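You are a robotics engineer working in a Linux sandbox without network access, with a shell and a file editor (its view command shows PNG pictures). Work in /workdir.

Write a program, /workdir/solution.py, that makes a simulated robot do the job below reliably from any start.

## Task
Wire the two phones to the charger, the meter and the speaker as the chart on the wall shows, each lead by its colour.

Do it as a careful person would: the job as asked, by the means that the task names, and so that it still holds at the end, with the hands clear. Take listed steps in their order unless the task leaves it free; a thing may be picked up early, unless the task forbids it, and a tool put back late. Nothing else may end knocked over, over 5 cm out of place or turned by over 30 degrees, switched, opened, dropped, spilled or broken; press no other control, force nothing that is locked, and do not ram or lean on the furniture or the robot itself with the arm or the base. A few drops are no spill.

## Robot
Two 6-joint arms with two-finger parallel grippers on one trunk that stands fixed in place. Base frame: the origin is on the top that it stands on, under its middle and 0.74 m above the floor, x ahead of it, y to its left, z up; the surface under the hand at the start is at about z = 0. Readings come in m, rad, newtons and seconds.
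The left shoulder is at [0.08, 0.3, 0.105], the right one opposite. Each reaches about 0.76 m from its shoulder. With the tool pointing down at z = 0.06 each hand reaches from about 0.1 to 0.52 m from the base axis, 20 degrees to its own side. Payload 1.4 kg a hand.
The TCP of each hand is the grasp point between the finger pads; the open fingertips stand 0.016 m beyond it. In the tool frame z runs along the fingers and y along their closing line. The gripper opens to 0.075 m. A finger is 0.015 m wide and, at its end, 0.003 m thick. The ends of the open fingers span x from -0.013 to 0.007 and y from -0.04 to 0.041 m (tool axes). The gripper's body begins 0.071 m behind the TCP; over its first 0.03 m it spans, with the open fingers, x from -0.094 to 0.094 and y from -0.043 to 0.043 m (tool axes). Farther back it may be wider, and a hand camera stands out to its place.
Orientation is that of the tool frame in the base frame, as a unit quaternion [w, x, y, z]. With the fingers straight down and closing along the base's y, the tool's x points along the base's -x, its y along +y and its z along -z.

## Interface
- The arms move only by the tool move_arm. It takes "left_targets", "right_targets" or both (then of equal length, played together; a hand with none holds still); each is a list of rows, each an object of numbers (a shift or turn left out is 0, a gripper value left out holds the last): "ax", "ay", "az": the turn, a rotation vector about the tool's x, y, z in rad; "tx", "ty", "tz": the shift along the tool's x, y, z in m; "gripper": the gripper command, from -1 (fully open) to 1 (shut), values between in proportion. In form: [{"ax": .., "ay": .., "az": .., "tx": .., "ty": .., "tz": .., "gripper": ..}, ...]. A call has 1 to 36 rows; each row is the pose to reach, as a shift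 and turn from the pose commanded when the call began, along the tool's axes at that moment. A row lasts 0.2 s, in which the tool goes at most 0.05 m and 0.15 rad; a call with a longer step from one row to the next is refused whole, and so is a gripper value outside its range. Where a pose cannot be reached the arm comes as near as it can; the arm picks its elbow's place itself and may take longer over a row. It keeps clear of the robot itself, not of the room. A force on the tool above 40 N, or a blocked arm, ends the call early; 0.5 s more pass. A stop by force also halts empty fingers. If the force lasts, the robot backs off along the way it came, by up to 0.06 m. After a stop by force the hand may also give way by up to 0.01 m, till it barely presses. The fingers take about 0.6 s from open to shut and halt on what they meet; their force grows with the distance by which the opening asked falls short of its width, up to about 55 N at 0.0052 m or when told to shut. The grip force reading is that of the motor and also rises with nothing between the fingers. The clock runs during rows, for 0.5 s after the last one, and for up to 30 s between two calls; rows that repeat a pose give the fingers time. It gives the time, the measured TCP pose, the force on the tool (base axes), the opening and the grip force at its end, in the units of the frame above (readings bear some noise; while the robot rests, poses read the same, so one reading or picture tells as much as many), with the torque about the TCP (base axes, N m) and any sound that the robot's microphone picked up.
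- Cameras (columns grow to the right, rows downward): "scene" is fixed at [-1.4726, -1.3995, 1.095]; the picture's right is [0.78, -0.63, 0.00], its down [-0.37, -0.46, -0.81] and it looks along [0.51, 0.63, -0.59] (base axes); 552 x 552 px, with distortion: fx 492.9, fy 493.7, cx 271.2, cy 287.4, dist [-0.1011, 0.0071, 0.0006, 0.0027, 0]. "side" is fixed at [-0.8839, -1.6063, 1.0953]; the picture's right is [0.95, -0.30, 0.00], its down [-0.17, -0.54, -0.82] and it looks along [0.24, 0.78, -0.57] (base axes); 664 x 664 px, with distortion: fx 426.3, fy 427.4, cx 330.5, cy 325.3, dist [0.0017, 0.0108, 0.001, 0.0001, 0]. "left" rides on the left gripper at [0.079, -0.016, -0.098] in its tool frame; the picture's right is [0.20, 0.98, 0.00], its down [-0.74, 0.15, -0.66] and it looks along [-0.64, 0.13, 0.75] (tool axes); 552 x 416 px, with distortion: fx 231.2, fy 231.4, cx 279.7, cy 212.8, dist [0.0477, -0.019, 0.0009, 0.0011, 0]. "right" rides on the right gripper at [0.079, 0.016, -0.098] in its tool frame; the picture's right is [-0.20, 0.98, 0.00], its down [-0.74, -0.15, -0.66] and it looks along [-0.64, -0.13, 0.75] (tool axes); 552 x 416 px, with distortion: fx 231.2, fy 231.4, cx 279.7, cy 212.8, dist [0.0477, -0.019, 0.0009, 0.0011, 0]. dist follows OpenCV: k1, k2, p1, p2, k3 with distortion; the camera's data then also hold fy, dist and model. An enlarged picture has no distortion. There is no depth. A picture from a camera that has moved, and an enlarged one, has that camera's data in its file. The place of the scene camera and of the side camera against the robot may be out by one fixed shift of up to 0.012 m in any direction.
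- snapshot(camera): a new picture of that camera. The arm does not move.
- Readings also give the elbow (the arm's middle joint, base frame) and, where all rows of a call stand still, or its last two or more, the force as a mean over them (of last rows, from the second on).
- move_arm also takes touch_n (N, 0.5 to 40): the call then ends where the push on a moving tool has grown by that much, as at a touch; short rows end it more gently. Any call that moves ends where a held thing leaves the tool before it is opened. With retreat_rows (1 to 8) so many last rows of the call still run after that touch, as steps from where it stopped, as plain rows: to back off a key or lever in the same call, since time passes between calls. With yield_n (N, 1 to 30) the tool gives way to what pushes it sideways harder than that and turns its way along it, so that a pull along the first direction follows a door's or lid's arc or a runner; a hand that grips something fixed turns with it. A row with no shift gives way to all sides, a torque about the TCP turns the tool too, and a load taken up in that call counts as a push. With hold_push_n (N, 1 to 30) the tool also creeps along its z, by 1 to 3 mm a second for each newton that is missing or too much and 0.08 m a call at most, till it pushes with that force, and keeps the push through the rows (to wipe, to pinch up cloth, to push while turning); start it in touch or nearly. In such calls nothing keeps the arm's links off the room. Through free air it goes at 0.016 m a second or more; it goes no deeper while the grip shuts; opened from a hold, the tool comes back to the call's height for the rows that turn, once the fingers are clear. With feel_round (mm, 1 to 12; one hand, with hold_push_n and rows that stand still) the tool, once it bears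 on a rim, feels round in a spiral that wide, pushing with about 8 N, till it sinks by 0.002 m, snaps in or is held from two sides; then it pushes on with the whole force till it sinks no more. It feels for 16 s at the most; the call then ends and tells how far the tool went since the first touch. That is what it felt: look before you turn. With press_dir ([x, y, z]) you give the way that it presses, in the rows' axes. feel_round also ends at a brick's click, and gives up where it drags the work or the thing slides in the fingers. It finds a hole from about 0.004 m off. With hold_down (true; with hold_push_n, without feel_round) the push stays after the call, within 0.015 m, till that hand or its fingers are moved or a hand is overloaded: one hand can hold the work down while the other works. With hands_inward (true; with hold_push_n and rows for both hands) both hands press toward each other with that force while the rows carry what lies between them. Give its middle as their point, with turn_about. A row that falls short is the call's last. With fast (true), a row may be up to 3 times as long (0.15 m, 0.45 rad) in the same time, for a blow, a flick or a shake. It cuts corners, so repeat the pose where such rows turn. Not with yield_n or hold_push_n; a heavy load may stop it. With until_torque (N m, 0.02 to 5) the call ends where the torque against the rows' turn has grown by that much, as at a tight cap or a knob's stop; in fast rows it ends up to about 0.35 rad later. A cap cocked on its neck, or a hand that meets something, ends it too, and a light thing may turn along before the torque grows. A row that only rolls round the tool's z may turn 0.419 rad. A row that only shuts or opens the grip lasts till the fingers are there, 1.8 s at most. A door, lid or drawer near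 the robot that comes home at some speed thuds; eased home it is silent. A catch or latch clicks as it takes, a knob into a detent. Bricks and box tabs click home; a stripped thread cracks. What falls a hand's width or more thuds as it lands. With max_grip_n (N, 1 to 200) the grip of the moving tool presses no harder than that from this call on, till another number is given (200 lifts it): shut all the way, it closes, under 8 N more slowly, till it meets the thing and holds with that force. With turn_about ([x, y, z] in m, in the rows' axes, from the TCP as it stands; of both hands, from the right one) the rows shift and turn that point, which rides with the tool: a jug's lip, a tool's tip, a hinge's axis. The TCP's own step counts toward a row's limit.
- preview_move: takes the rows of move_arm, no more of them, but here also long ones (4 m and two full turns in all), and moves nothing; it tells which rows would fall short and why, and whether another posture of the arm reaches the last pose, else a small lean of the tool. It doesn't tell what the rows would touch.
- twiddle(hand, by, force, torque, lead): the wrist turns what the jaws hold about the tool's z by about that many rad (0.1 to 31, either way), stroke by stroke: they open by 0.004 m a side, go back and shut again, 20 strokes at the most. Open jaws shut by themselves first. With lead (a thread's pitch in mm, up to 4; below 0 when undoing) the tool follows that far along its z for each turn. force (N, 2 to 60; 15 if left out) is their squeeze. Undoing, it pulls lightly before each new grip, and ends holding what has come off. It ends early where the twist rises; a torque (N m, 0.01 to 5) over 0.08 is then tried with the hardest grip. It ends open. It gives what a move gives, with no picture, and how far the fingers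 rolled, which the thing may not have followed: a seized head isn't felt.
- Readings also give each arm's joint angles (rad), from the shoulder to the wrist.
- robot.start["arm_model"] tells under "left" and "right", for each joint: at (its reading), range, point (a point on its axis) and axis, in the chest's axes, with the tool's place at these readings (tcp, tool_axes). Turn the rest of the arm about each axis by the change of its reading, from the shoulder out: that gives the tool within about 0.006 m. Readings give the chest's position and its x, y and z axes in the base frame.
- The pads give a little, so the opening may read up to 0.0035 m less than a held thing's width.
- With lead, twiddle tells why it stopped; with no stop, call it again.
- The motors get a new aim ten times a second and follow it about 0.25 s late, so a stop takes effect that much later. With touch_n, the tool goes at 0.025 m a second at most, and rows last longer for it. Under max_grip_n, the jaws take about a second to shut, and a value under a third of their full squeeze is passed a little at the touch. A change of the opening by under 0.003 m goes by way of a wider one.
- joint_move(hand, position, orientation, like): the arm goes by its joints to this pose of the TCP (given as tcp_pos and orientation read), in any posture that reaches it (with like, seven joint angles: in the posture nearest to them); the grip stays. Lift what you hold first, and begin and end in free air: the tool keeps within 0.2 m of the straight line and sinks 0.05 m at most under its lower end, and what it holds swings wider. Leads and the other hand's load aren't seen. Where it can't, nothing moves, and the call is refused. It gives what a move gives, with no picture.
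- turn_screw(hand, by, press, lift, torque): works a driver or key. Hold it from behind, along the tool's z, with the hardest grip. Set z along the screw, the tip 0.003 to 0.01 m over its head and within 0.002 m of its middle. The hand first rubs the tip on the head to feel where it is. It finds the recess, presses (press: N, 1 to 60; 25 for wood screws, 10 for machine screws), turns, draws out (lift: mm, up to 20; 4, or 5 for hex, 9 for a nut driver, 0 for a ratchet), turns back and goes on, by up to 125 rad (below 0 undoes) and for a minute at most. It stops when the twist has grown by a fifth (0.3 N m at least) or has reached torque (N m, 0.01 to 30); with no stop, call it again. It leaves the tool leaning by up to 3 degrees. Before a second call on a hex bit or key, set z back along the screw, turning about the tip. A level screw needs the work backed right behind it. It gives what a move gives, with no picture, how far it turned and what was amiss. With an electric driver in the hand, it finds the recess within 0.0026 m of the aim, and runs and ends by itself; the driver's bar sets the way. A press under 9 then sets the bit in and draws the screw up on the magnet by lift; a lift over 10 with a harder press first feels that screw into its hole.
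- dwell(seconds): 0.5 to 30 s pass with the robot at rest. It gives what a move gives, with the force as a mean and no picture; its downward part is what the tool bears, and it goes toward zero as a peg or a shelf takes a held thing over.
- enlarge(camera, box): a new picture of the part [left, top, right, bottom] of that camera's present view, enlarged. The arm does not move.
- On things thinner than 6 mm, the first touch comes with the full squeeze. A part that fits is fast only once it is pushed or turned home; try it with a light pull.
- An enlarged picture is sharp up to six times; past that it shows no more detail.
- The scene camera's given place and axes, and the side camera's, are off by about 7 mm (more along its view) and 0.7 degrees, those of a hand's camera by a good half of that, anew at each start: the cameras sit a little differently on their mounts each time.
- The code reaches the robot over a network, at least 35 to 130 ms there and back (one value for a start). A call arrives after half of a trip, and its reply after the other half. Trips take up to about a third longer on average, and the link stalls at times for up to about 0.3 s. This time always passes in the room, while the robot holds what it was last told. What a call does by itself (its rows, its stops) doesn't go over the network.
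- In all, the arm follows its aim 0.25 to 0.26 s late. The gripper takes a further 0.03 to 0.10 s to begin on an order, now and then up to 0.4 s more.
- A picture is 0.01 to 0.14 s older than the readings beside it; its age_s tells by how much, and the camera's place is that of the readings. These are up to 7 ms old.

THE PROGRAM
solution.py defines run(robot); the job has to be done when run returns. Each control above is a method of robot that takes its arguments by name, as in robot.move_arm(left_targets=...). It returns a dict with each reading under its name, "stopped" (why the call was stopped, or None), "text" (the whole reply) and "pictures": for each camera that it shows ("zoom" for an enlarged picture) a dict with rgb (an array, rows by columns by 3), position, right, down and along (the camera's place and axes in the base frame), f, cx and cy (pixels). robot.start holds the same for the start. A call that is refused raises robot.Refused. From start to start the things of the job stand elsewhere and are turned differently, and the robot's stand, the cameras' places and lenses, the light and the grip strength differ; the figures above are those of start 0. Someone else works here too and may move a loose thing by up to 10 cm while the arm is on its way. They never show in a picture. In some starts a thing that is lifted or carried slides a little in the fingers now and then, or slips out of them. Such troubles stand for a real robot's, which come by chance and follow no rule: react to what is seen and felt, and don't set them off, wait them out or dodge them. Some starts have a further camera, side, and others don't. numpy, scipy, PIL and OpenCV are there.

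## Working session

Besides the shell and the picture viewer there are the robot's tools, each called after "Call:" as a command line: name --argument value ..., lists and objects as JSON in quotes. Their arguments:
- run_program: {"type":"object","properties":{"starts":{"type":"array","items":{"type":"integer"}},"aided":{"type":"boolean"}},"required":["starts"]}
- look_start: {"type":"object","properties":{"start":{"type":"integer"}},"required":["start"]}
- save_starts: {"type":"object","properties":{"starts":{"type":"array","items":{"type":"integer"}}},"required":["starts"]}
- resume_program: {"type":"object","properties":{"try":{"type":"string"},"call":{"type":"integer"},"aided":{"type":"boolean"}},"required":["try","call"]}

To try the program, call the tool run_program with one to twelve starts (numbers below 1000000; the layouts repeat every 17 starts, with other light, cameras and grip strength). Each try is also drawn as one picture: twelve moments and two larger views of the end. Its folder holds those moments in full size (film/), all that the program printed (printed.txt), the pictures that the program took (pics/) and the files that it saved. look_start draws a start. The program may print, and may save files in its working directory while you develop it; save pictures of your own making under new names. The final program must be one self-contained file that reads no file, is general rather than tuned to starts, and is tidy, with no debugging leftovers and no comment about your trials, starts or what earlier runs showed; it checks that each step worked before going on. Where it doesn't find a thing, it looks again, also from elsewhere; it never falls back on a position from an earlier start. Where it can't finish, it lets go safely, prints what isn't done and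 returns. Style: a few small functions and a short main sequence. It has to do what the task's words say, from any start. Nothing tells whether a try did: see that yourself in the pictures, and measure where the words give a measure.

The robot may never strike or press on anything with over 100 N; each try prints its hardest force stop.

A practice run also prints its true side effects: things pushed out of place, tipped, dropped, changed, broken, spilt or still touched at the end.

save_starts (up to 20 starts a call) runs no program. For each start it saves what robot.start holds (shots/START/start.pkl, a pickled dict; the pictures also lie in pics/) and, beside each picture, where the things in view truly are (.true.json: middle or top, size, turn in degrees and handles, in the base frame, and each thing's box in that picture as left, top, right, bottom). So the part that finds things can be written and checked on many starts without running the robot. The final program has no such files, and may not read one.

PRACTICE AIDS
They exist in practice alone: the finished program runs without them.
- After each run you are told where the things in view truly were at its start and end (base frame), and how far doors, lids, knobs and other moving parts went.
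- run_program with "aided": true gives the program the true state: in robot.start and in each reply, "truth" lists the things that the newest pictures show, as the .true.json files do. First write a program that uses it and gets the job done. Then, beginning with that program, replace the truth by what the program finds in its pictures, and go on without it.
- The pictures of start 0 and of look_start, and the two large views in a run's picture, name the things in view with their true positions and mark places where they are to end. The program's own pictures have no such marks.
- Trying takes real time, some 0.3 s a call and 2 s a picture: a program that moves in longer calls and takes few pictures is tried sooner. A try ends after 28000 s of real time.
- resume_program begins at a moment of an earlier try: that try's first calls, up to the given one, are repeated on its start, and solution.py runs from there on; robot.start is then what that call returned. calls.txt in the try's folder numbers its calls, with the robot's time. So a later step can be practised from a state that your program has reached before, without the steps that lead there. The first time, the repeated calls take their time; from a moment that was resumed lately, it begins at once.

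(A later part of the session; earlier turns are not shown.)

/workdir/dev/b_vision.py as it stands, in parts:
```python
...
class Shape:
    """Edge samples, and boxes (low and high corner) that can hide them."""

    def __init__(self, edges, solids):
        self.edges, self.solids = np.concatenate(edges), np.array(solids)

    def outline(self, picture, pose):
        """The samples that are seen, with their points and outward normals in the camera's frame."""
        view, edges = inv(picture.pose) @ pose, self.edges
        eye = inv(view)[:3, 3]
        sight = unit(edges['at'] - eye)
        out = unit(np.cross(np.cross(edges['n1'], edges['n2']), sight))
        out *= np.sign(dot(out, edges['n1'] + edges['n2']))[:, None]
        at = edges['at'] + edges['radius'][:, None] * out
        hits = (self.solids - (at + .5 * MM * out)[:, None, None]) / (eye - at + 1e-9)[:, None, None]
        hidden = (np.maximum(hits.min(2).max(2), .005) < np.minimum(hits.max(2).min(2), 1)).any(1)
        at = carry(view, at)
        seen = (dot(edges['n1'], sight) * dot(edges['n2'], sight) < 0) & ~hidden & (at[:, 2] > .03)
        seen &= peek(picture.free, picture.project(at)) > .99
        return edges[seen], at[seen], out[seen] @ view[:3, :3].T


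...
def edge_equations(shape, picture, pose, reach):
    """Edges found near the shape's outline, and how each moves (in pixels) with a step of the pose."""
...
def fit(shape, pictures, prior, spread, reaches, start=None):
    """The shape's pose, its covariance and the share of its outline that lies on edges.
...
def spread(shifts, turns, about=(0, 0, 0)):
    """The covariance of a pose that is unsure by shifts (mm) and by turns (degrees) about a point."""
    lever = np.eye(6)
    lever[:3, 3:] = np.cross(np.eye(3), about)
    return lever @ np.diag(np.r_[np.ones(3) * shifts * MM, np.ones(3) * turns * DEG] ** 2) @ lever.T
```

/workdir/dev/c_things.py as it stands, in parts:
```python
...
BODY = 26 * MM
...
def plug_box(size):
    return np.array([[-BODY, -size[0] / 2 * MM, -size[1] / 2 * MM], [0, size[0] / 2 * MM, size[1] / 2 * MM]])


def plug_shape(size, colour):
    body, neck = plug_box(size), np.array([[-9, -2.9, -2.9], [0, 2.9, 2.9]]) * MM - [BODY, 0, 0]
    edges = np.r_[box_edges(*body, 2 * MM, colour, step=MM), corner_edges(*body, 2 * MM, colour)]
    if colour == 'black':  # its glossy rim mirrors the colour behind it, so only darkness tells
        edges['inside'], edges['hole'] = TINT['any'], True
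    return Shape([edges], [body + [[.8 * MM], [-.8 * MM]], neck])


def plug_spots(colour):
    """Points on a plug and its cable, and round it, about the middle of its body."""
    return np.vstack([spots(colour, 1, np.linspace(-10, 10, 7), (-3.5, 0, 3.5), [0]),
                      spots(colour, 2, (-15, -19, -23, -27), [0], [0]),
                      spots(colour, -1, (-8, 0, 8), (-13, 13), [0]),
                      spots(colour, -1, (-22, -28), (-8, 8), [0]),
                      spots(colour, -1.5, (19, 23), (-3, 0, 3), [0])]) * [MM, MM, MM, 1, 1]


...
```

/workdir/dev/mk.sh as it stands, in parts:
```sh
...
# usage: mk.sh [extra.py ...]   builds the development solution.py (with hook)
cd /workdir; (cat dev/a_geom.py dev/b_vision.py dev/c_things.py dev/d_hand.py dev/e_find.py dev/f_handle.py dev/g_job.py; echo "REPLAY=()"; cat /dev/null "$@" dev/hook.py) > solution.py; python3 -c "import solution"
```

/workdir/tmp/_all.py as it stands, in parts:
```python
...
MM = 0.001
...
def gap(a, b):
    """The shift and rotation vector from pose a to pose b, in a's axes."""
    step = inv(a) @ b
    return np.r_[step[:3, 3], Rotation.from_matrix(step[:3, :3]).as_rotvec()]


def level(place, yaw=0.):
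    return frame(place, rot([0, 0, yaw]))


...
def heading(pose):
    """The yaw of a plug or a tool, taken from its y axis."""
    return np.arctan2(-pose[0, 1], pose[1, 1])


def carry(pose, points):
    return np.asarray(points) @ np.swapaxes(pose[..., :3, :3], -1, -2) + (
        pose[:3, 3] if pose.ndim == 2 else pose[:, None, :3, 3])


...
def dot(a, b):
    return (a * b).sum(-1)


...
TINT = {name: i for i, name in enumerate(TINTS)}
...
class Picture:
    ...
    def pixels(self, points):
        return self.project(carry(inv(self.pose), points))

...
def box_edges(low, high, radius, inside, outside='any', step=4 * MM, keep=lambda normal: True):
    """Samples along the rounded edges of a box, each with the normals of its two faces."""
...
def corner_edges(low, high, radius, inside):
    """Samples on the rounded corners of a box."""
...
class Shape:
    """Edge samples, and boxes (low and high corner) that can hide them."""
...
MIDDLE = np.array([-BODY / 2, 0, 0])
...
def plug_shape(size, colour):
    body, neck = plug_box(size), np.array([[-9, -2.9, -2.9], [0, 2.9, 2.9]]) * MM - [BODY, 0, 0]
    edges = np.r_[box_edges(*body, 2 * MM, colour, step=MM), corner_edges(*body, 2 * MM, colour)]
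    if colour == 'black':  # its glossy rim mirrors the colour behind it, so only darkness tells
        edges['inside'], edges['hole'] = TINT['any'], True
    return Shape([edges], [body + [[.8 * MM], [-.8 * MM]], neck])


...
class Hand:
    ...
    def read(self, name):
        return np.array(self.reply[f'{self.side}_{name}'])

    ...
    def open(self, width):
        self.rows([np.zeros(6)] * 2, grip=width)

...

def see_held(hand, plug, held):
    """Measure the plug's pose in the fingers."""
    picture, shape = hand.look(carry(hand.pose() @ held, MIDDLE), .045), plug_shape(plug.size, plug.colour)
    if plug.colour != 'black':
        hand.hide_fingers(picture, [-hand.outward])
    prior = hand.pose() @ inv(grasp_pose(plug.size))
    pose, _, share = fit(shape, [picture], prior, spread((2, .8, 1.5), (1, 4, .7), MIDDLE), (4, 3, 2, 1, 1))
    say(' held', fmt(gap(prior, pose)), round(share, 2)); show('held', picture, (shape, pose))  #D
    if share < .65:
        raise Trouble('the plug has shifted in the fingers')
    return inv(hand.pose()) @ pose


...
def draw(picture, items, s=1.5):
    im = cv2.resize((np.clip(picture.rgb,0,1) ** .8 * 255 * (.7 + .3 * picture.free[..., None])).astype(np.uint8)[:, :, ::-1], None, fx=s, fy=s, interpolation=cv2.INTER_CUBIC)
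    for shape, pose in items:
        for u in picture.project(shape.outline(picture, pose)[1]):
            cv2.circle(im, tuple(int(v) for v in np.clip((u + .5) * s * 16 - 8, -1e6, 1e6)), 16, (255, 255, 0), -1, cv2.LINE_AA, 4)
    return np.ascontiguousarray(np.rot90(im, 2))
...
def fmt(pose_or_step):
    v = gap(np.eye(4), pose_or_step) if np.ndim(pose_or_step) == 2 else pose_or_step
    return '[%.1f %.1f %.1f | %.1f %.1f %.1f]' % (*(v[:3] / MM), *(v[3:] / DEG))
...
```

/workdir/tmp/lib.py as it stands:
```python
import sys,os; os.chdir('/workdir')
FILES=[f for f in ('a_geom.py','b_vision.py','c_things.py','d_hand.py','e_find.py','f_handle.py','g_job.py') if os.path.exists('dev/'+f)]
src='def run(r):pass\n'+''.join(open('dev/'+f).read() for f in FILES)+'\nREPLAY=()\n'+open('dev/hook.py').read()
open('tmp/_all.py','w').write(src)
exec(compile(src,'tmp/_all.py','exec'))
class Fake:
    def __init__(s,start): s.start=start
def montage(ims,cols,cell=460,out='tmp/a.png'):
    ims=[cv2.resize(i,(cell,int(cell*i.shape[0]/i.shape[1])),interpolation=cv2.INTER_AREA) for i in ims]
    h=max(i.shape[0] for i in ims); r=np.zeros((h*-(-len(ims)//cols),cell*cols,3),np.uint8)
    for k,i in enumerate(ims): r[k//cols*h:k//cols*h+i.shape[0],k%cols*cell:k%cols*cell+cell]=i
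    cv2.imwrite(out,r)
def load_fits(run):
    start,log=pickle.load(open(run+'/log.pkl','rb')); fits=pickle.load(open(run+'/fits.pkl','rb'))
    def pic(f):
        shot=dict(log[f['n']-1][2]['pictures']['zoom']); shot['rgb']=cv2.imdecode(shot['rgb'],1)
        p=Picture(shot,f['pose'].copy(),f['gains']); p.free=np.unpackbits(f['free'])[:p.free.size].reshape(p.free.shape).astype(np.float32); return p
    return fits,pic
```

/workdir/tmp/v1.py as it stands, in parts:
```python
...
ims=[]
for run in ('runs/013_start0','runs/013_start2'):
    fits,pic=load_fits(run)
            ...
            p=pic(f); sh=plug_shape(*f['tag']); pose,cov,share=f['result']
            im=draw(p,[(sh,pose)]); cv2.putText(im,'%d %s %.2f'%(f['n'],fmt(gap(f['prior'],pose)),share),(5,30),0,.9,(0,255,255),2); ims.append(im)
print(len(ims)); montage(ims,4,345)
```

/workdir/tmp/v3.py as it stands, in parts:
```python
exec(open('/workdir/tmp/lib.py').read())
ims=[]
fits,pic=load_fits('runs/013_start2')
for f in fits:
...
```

View /workdir/tmp/a.png

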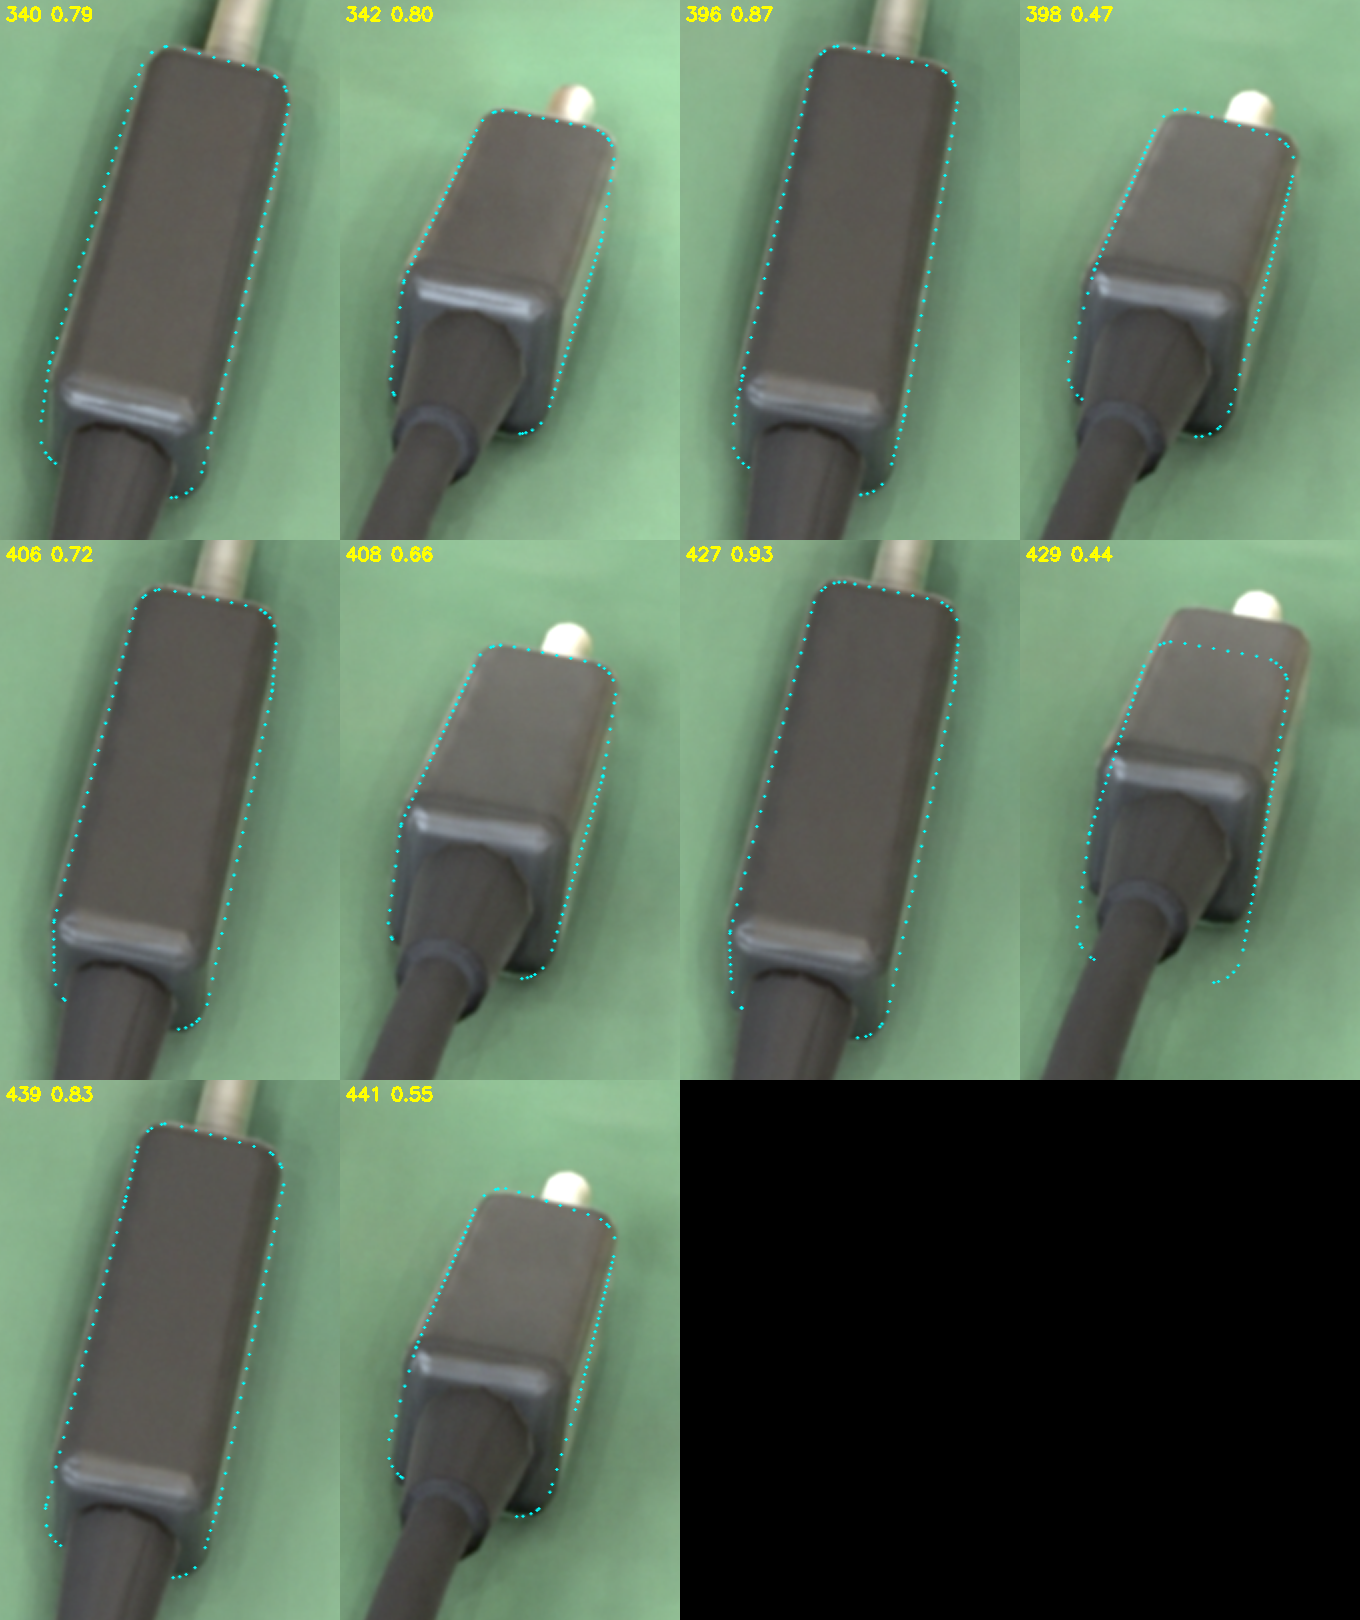

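```bash
cd /workdir && cat > tmp/v4.py <<'E'
exec(open('/workdir/tmp/lib.py').read())
ims=[]
fits,pic=load_fits('runs/013_start2')
for f in fits:
    if f['who'] in('pick','see_held') and f['tag'][1]=='black' and f['n'] in (340,342,348,386,396,398,414,429):
        p=pic(f); sh=plug_shape(*f['tag']); pose,cov,share=f['result']
        p.free[:]=1; ch=p.hsv[...,1]*p.hsv[...,2]
        for m in (p.hsv[...,1]*2,):
            p.rgb=np.dstack([m]*3)
            im=draw(p,[],2); c=(np.array([552,417])-p.pixels(carry(pose,MIDDLE)))*2; c=c.astype(int)
            im=im[max(0,c[1]-260):c[1]+280,c[0]-170:c[0]+170].copy(); cv2.putText(im,'%d %.2f'%(f['n'],share),(5,20),0,.6,(0,255,255),2); ims.append(im)
print(len(ims)); montage(ims,4,340)
E
python3 tmp/v4.py
```

```text
8
```

View /workdir/tmp/a.png

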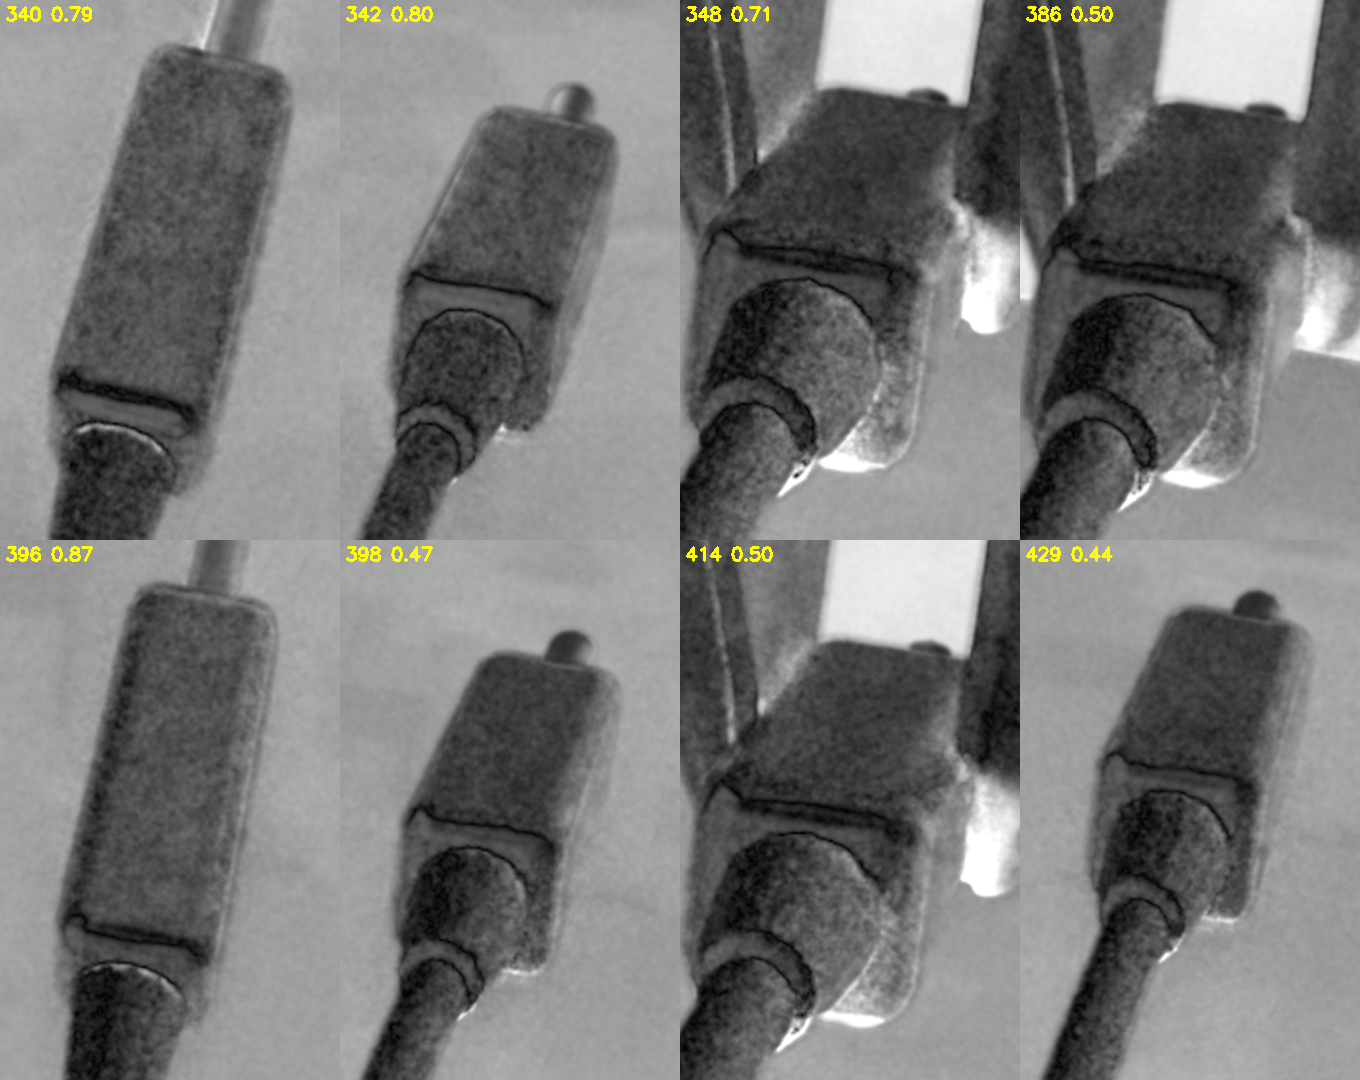

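```bash
cd /workdir && python3 - <<'E'
import re
s=open('dev/b_vision.py').read()
s=s.replace('''    """Edge samples, and boxes (low and high corner) that can hide them."""

    def __init__(self, edges, solids):
        self.edges, self.solids = np.concatenate(edges), np.array(solids)
''','''    """Edge samples, and boxes (low and high corner) that can hide them.

    Side faces seen at a flatter angle than glance only mirror what lies behind them, and count as unseen.
    """

    def __init__(self, edges, solids, glance=0.):
        self.edges, self.solids, self.glance = np.concatenate(edges), np.array(solids), glance
''')
s=s.replace('''        seen = (dot(edges['n1'], sight) * dot(edges['n2'], sight) < 0) & ~hidden & (at[:, 2] > .03)
''','''        first, second = (dot(edges[n], sight) + self.glance * edges[n][:, 1] ** 2 < 0 for n in ('n1', 'n2'))
        seen = (first != second) & ~hidden & (at[:, 2] > .03)
''')
open('dev/b_vision.py','w').write(s)
E
cat > tmp/v5.py <<'E'
exec(open('/workdir/tmp/lib.py').read())
def shp(size,colour,rim):
    s=plug_shape(size,colour); s.edges['radius']-=rim*MM; s.glance=.2*(colour=='black'); return s
def resid(shape,p,pose):
    d,st,rates,scale,w=edge_equations(shape,p,pose,.6*MM)
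    d=np.where(st>0,np.abs(d),99).min(1)/scale/MM
    return np.mean(np.exp(-(d/.12)**2/2))
for run in ('runs/013_start0','runs/013_start2'):
  fits,pic=load_fits(run)
  for f in fits:
    if f['who']=='pick' and len(f['reaches'])==4 and f['result'][2]>.6:
        p=pic(f); out=[]
        prior=level([*f['result'][0][:2,3],f['tag'][0][1]/2*MM],heading(f['result'][0]))
        for rim in (-.1,0,.1,.2,.3,.4):
            sh=shp(*f['tag'],rim); pose,cov,share=fit(sh,[p],prior,spread((6,4,8),(2,1.5,5),MIDDLE),(4,2,1,1),f['result'][0])
            out.append('%.2f z%4.1f'%(resid(sh,p,pose),carry(pose,MIDDLE)[2]/MM-f['tag'][0][1]/2))
        print(f['n'],'%-18s'%(f['tag'],),' | '.join(out))
E
python3 tmp/v5.py
```

```text
45 ((13, 8), 'blue')  0.96 z-5.6 | 0.95 z-4.0 | 0.94 z-2.2 | 0.92 z-0.4 | 0.89 z 1.4 | 0.86 z 3.2
83 ((16, 9), 'blue')  0.98 z 0.3 | 0.97 z 1.4 | 0.96 z 2.4 | 0.95 z 3.5 | 0.93 z 4.6 | 0.91 z 5.7
116 ((13, 8), 'purple') 0.97 z-4.2 | 0.97 z-2.5 | 0.95 z-0.7 | 0.93 z 1.0 | 0.90 z 2.8 | 0.87 z 4.6
46 ((13, 8), 'blue')  0.95 z-0.8 | 0.96 z 0.9 | 0.96 z 2.7 | 0.94 z 4.5 | 0.92 z 6.4 | 0.89 z 8.2
77 ((13, 8), 'blue')  0.92 z-4.2 | 0.93 z-2.4 | 0.93 z-0.6 | 0.92 z 1.3 | 0.89 z 3.2 | 0.87 z 5.1
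110 ((16, 9), 'blue')  0.97 z-0.9 | 0.97 z 0.7 | 0.96 z 2.3 | 0.94 z 3.9 | 0.91 z 5.5 | 0.88 z 7.2
149 ((13, 8), 'purple') 0.97 z-3.0 | 0.97 z-1.2 | 0.95 z 0.6 | 0.93 z 2.5 | 0.91 z 4.3 | 0.88 z 6.2
169 ((13, 8), 'purple') 0.96 z-4.5 | 0.95 z-2.6 | 0.93 z-0.7 | 0.91 z 1.1 | 0.88 z 3.0 | 0.85 z 4.9
186 ((13, 8), 'purple') 0.95 z-4.8 | 0.94 z-2.9 | 0.93 z-1.1 | 0.91 z 0.8 | 0.89 z 2.7 | 0.86 z 4.6
203 ((13, 8), 'purple') 0.96 z-4.7 | 0.95 z-2.9 | 0.94 z-1.0 | 0.92 z 0.9 | 0.89 z 2.7 | 0.86 z 4.6
223 ((13, 8), 'purple') 0.96 z-4.8 | 0.96 z-2.9 | 0.95 z-1.1 | 0.93 z 0.8 | 0.90 z 2.7 | 0.87 z 4.6
241 ((13, 8), 'orange') 0.96 z-4.0 | 0.97 z-2.2 | 0.97 z-0.4 | 0.95 z 1.4 | 0.93 z 3.3 | 0.90 z 5.1
272 ((16, 9), 'orange') 0.79 z-2.4 | 0.78 z-0.8 | 0.77 z 0.8 | 0.76 z 2.4 | 0.74 z 3.9 | 0.71 z 5.5
340 ((10, 10), 'black') 0.69 z-9.5 | 0.80 z-7.4 | 0.89 z-5.4 | 0.93 z-3.3 | 0.93 z-1.0 | 0.90 z 1.4
396 ((10, 10), 'black') 0.76 z-9.8 | 0.84 z-7.2 | 0.90 z-5.0 | 0.93 z-2.9 | 0.93 z-0.6 | 0.91 z 1.8
406 ((10, 10), 'black') 0.71 z-8.9 | 0.83 z-6.9 | 0.91 z-4.9 | 0.94 z-2.8 | 0.93 z-0.5 | 0.90 z 1.8
427 ((10, 10), 'black') 0.71 z-8.5 | 0.83 z-6.7 | 0.91 z-4.8 | 0.93 z-2.7 | 0.93 z-0.4 | 0.90 z 1.8
439 ((10, 10), 'black') 0.71 z-8.8 | 0.83 z-6.8 | 0.90 z-4.8 | 0.92 z-2.5 | 0.92 z-0.2 | 0.89 z 2.1
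449 ((11, 11), 'red')  0.91 z-3.9 | 0.91 z-2.3 | 0.90 z-0.7 | 0.87 z 0.9 | 0.79 z-0.7 | 0.77 z 0.9
466 ((11, 11), 'red')  0.53 z 4.0 | 0.44 z 1.1 | 0.36 z 5.7 | 0.32 z 9.4 | 0.35 z 1.4 | 0.31 z 7.0
483 ((11, 11), 'red')  0.89 z-3.6 | 0.90 z-2.0 | 0.89 z-0.4 | 0.86 z 1.1 | 0.78 z-0.4 | 0.78 z 1.2
518 ((11, 11), 'red')  0.62 z-3.2 | 0.60 z-0.6 | 0.60 z 1.3 | 0.58 z 3.2 | 0.56 z 5.3 | 0.56 z 7.4
```

```bash
cd /workdir && python3 - <<'E'
s=open('dev/c_things.py').read()
a=s.index("def plug_shape"); b=s.index("def plug_spots")
s=s[:a]+'''def plug_shape(size, colour):
    """A plug's body. It is glossy, so its rim and any face seen at a flat angle take on other colours."""
    body, neck = plug_box(size), np.array([[-9, -2.9, -2.9], [0, 2.9, 2.9]]) * MM - [BODY, 0, 0]
    edges, black = np.r_[box_edges(*body, 2 * MM, colour, step=MM), corner_edges(*body, 2 * MM, colour)], colour == 'black'
    edges['radius'] -= (.27 if black else .1) * MM
    edges['inside'][black | (edges['at'][:, 2] > 0) & (edges['at'][:, 0] > -3 * MM)] = TINT['any']
    edges['hole'] = black
    return Shape([edges], [body + [[.8 * MM], [-.8 * MM]], neck], .2 * black)


'''+s[b:]
open('dev/c_things.py','w').write(s)
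E
cat > tmp/v6.py <<'E'
exec(open('/workdir/tmp/lib.py').read())
ims=[]
for run in ('runs/013_start0','runs/013_start2'):
    fits,pic=load_fits(run)
    for f in fits:
        if f['who']=='see_held':
            p=pic(f); sh=plug_shape(*f['tag']); out=[]
            for k in range(3):
                pose,cov,share=fit(sh,[p],f['prior'],spread((2.5,1.2,2),(1,3,.7),MIDDLE),(5,3,2,1,1))
                tipz=carry(inv(f['prior'])@pose,[.009,0,0])*1000
                out.append('%s %.2f'%(fmt(gap(f['prior'],pose)),share))
            print(f['n'],f['tag'][1],*out)
            im=draw(p,[(sh,pose)]); cv2.putText(im,'%d %s %.2f'%(f['n'],fmt(gap(f['prior'],pose)),share),(5,30),0,.9,(0,255,255),2); ims.append(im)
print(len(ims)); montage(ims,4,345)
E
python3 tmp/v6.py
```

```text
52 blue [-2.2 -0.5 0.0 | -0.1 -0.8 -0.1] 0.93 [-2.2 -0.5 0.0 | -0.1 -0.8 -0.1] 0.93 [-2.2 -0.5 0.0 | -0.1 -0.8 -0.1] 0.93
90 blue [-2.3 0.6 -0.7 | 0.1 -1.2 -0.2] 1.00 [-2.3 0.6 -0.7 | 0.1 -1.2 -0.2] 1.00 [-2.3 0.6 -0.7 | 0.1 -1.2 -0.2] 1.00
123 purple [0.9 -0.7 -0.5 | 0.4 -4.4 0.3] 0.40 [-0.9 -0.4 -0.1 | 0.2 -4.4 0.2] 0.37 [0.5 -0.6 -0.4 | 0.3 -4.7 -0.1] 0.33
53 blue [-1.5 0.5 -3.0 | 0.0 0.2 -0.5] 0.73 [-1.5 0.5 -3.0 | 0.0 0.2 -0.5] 0.73 [-1.5 0.5 -3.0 | 0.0 0.2 -0.5] 0.73
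84 blue [0.4 0.4 -1.3 | -0.2 -0.2 -0.6] 0.91 [0.4 0.4 -1.3 | -0.2 -0.2 -0.6] 0.91 [0.4 0.4 -1.3 | -0.2 -0.2 -0.6] 0.91
117 blue [-3.8 0.6 -0.9 | -0.4 1.1 -0.6] 1.00 [-3.8 0.6 -0.9 | -0.4 1.1 -0.6] 1.00 [-3.8 0.6 -0.9 | -0.4 1.1 -0.6] 1.00
156 purple [-0.8 -0.2 -0.5 | 0.3 -0.2 0.8] 0.89 [-0.8 -0.1 -0.5 | 0.3 -0.2 0.9] 0.89 [-0.8 -0.1 -0.5 | 0.3 -0.2 0.9] 0.89
176 purple [-0.2 -0.2 0.1 | 0.4 -1.7 0.8] 0.78 [-0.2 -0.2 0.1 | 0.4 -1.7 0.8] 0.78 [-0.2 -0.2 0.1 | 0.4 -1.7 0.8] 0.78
193 purple [-0.1 -0.3 -0.4 | 0.1 -0.3 0.5] 0.80 [-0.1 -0.3 -0.4 | 0.1 -0.3 0.5] 0.80 [-0.1 -0.2 -0.4 | 0.2 -0.3 0.6] 0.81
210 purple [-2.6 -0.3 -0.0 | 0.6 -0.7 0.2] 0.82 [-2.7 -0.2 -0.0 | 0.6 -0.7 0.4] 0.84 [-2.7 -0.3 -0.0 | 0.6 -0.7 0.2] 0.84
230 purple [-1.2 -0.5 -0.7 | 0.2 -0.4 -0.2] 0.73 [-1.2 -0.4 -0.7 | 0.2 -0.4 0.1] 0.73 [-1.2 -0.5 -0.7 | 0.2 -0.4 -0.2] 0.73
248 orange [-0.9 0.4 -0.3 | -0.3 -0.4 -0.4] 0.85 [-1.0 0.4 -0.3 | -0.3 -0.4 -0.4] 0.85 [-1.0 0.4 -0.3 | -0.3 -0.4 -0.4] 0.85
348 black [-3.6 0.8 -2.2 | 0.1 -2.2 -0.1] 0.61 [-3.6 0.8 -2.2 | 0.1 -2.2 -0.1] 0.61 [-3.6 0.8 -2.2 | 0.1 -2.2 -0.1] 0.61
386 black [-3.6 0.8 -2.2 | 0.2 -2.2 -0.1] 0.61 [-3.5 0.8 -2.2 | 0.1 -2.2 -0.1] 0.58 [-3.6 0.8 -2.2 | 0.2 -2.2 -0.1] 0.61
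414 black [-4.0 0.9 -1.5 | 0.0 -2.5 -0.0] 0.73 [-4.0 0.9 -1.5 | 0.0 -2.5 -0.0] 0.73 [-4.0 0.9 -1.5 | 0.0 -2.5 -0.0] 0.73
456 red [0.4 0.6 -0.8 | -0.4 -0.5 -0.4] 0.79 [0.3 0.6 -0.8 | -0.4 -0.4 -0.4] 0.81 [0.3 0.6 -0.8 | -0.4 -0.4 -0.4] 0.81
473 red [0.5 0.9 -3.8 | 0.3 5.1 0.0] 0.80 [0.5 0.9 -3.8 | 0.3 5.1 0.0] 0.80 [0.5 0.9 -3.8 | 0.3 5.1 0.0] 0.80
490 red [-3.8 1.2 -2.3 | 0.1 -2.3 0.9] 0.75 [-3.9 1.2 -2.3 | 0.0 -2.3 1.0] 0.75 [-3.8 1.2 -2.3 | 0.1 -2.3 0.9] 0.75
525 red [-0.8 0.9 -2.1 | 0.3 -1.5 0.1] 0.34 [-0.7 0.9 -2.2 | 0.3 -1.6 0.1] 0.34 [-1.4 0.1 -2.9 | 0.2 -2.1 -0.1] 0.27
541 red [3.6 1.2 -5.5 | 0.0 5.3 0.4] 0.92 [3.6 1.2 -5.5 | 0.0 5.3 0.4] 0.92 [3.6 1.2 -5.5 | 0.0 5.3 0.4] 0.92
20
```

View /workdir/tmp/a.png

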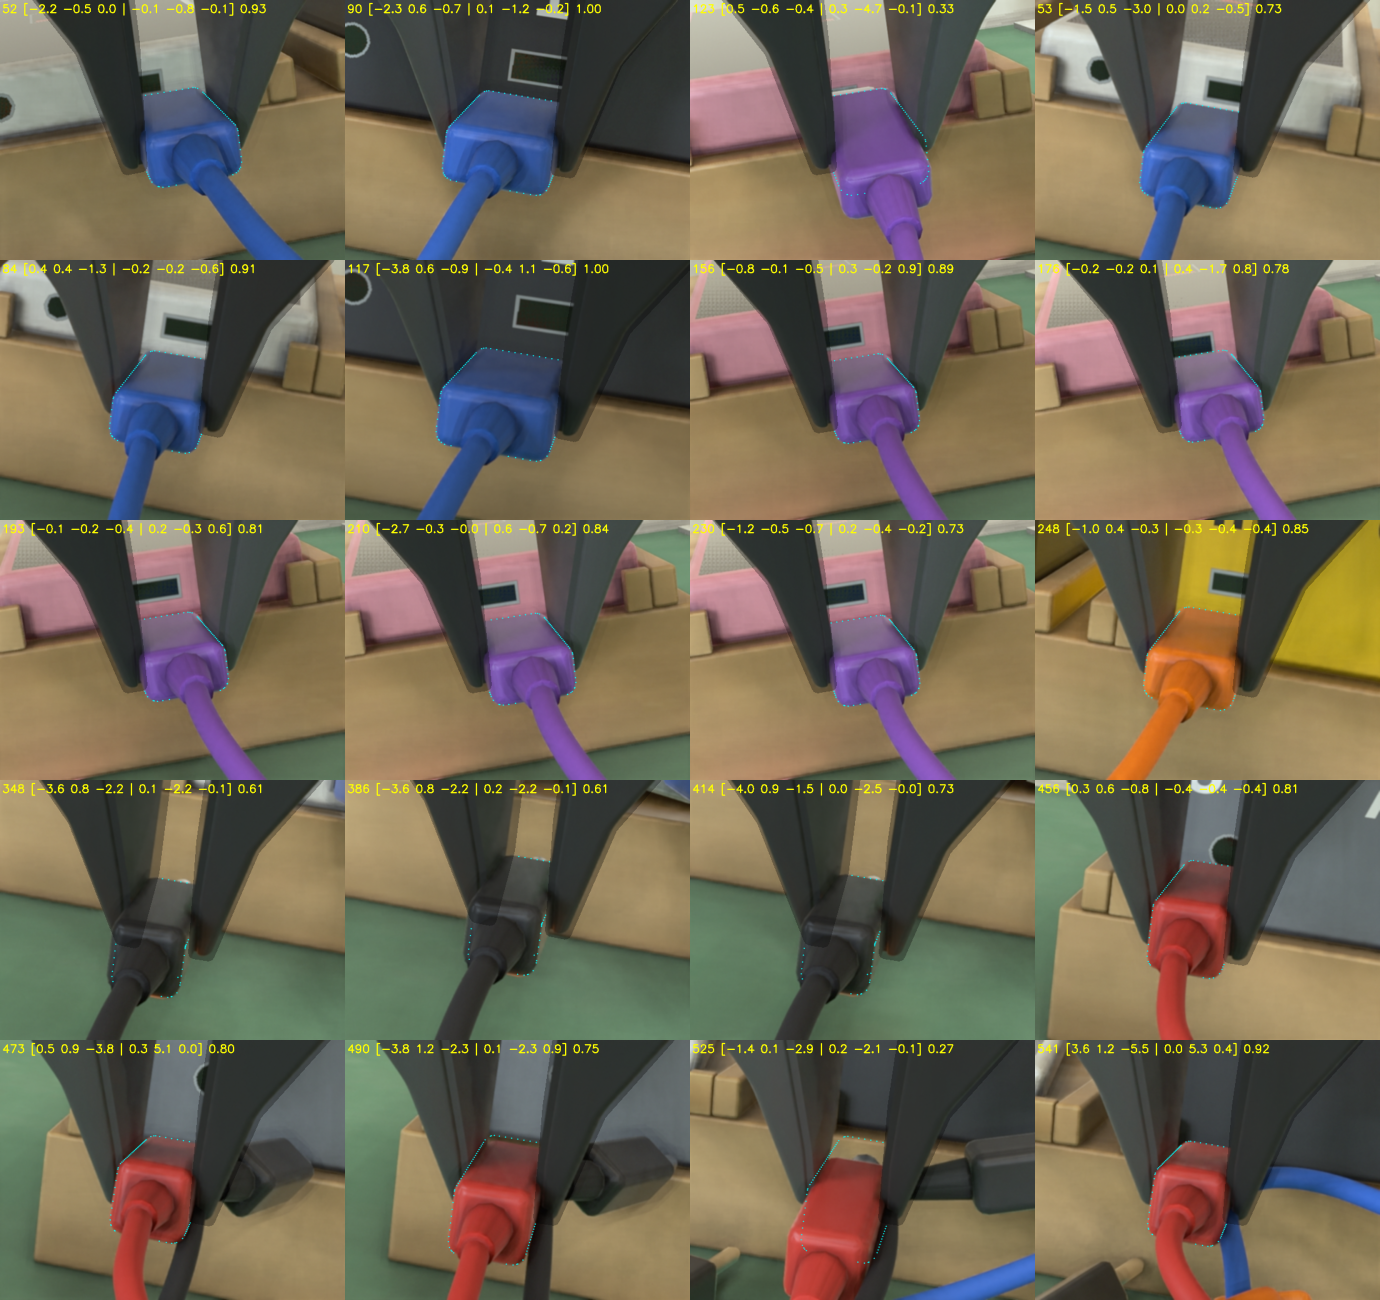

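```bash
cd /workdir && cat > tmp/v7.py <<'E'
exec(open('/workdir/tmp/lib.py').read())
ims=[]
fits,pic=load_fits('runs/013_start2')
for f in fits:
    if f['who']=='see_held' and f['tag'][1]=='black':
        p=pic(f); sh=plug_shape(*f['tag'])
        pose,cov,share=fit(sh,[p],f['prior'],spread((2.5,1.2,2),(1,3,.7),MIDDLE),(5,3,2,1,1))
        print(fmt(gap(f['prior'],pose)),share)
        p.rgb=p.rgb*2
        im=draw(p,[(sh,pose)],3); c=(np.array([552,417])-p.pixels(carry(pose,MIDDLE)))*3; c=c.astype(int)
        ims.append(im[c[1]-330:c[1]+470,c[0]-330:c[0]+270])
print(len(ims)); montage(ims,3,460)
E
python3 tmp/v7.py
```

```text
[-3.6 0.8 -2.2 | 0.1 -2.2 -0.1] 0.6129032258064516
[-3.5 0.8 -2.2 | 0.2 -2.2 -0.1] 0.6060606060606061
[-3.9 0.9 -1.5 | 0.0 -2.5 -0.0] 0.7272727272727273
3
```

View /workdir/tmp/a.png

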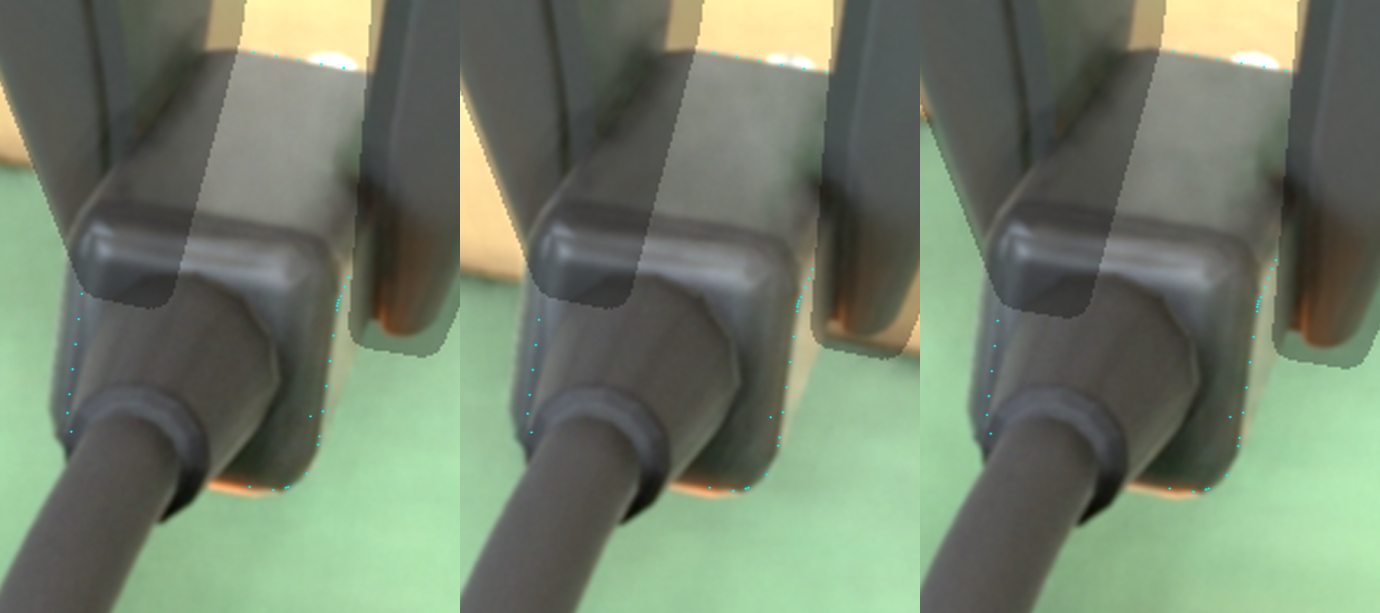

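```bash
cd /workdir && sed -i 's/spread((2.5,1.2,2),(1,3,.7),MIDDLE)/spread((6,2,2),(1,3,.7),MIDDLE)/' tmp/v7.py && python3 tmp/v7.py; grep -n -A22 "^\[348\]" runs/013_start2/printed.txt | cut -c1-150 | head -50
```

```text
[-10.5 0.3 -0.4 | -0.0 0.6 0.0] 0.6774193548387096
[-10.1 0.3 -0.5 | 0.1 0.5 0.0] 0.6875
[-11.1 0.3 0.2 | -0.1 0.4 0.1] 0.7647058823529411
3
391:[348]  held [-3.5 1.3 -2.6 | 0.1 -0.9 0.1] 0.71
392-[350]   shelf 0 0.86 113 [-1.0 -0.7 -0.7 | 0.5 0.1 -0.0]
393-[352]   shelf 0 0.89 119 [-1.2 -0.1 -0.6 | 0.5 0.2 -0.0]
394-[352]  aim [-1.2 1.3 -0.5 | -0.2 0.6 0.4]
395-[354]   shelf 0 0.88 120 [-1.0 -0.0 -0.5 | 0.4 0.2 0.0]
396-[354]  aim [0.3 -0.7 -0.3 | 0.0 0.0 -0.5]
397-[356]   shelf 0 0.91 117 [-0.8 0.2 -0.5 | 0.4 0.2 0.0]
398-[356]  aim [-1.1 -0.3 0.9 | 0.3 -0.2 0.2]
399-[358]   shelf 0 0.91 117 [-0.9 0.0 -0.6 | 0.3 0.2 -0.0]
400-[358]  aim [0.5 -0.1 0.5 | -0.2 0.2 0.3]
401-[360]   shelf 0 0.89 119 [-1.0 0.3 -0.4 | 0.4 0.2 -0.0]
402-[360]   push 0 [2.1 0.9 0.6 | -0.2 0.1 0.2] [-1.1  0.3 -0.3] 
403-[362]   shelf 0 0.93 121 [-0.6 0.3 -0.8 | 0.3 0.3 0.1]
404-[362]   push 2 [5.8 0.5 2.1 | -0.2 -0.4 -0.1] [-2.4  0.1 -0.3] 
405-[364]   shelf 0 0.92 120 [0.0 -0.6 -0.8 | 0.4 0.4 0.0]
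406-[364]   push 4.5 [6.0 0.8 1.8 | -0.0 0.3 -0.1] [-6.6  1.2 -0.1] 
407-[366]   shelf 0 0.76 121 [0.8 0.3 -0.3 | 0.6 0.6 0.1]
408-[366]   push 7 [14.0 1.2 1.8 | -0.1 -1.0 0.1] [-4.4  0.5 -1. ] 
409-[368]   shelf 0 0.92 121 [1.3 -0.6 -1.0 | 0.6 0.6 0.1]
410-[368]   push 10 [16.9 0.8 -0.8 | -0.1 -0.2 0.1] [-11.    0.3  -0.3] 
411-[370]   shelf 0 0.9 122 [2.3 -1.1 -1.2 | 0.6 0.7 0.1]
412-[370]   push 13 [17.0 0.8 -0.9 | -0.2 0.1 0.1] [-16.    1.6   1.2] 
413-[372]   shelf 0 0.89 122 [2.9 -1.1 -1.1 | 0.5 0.9 -0.0]
```

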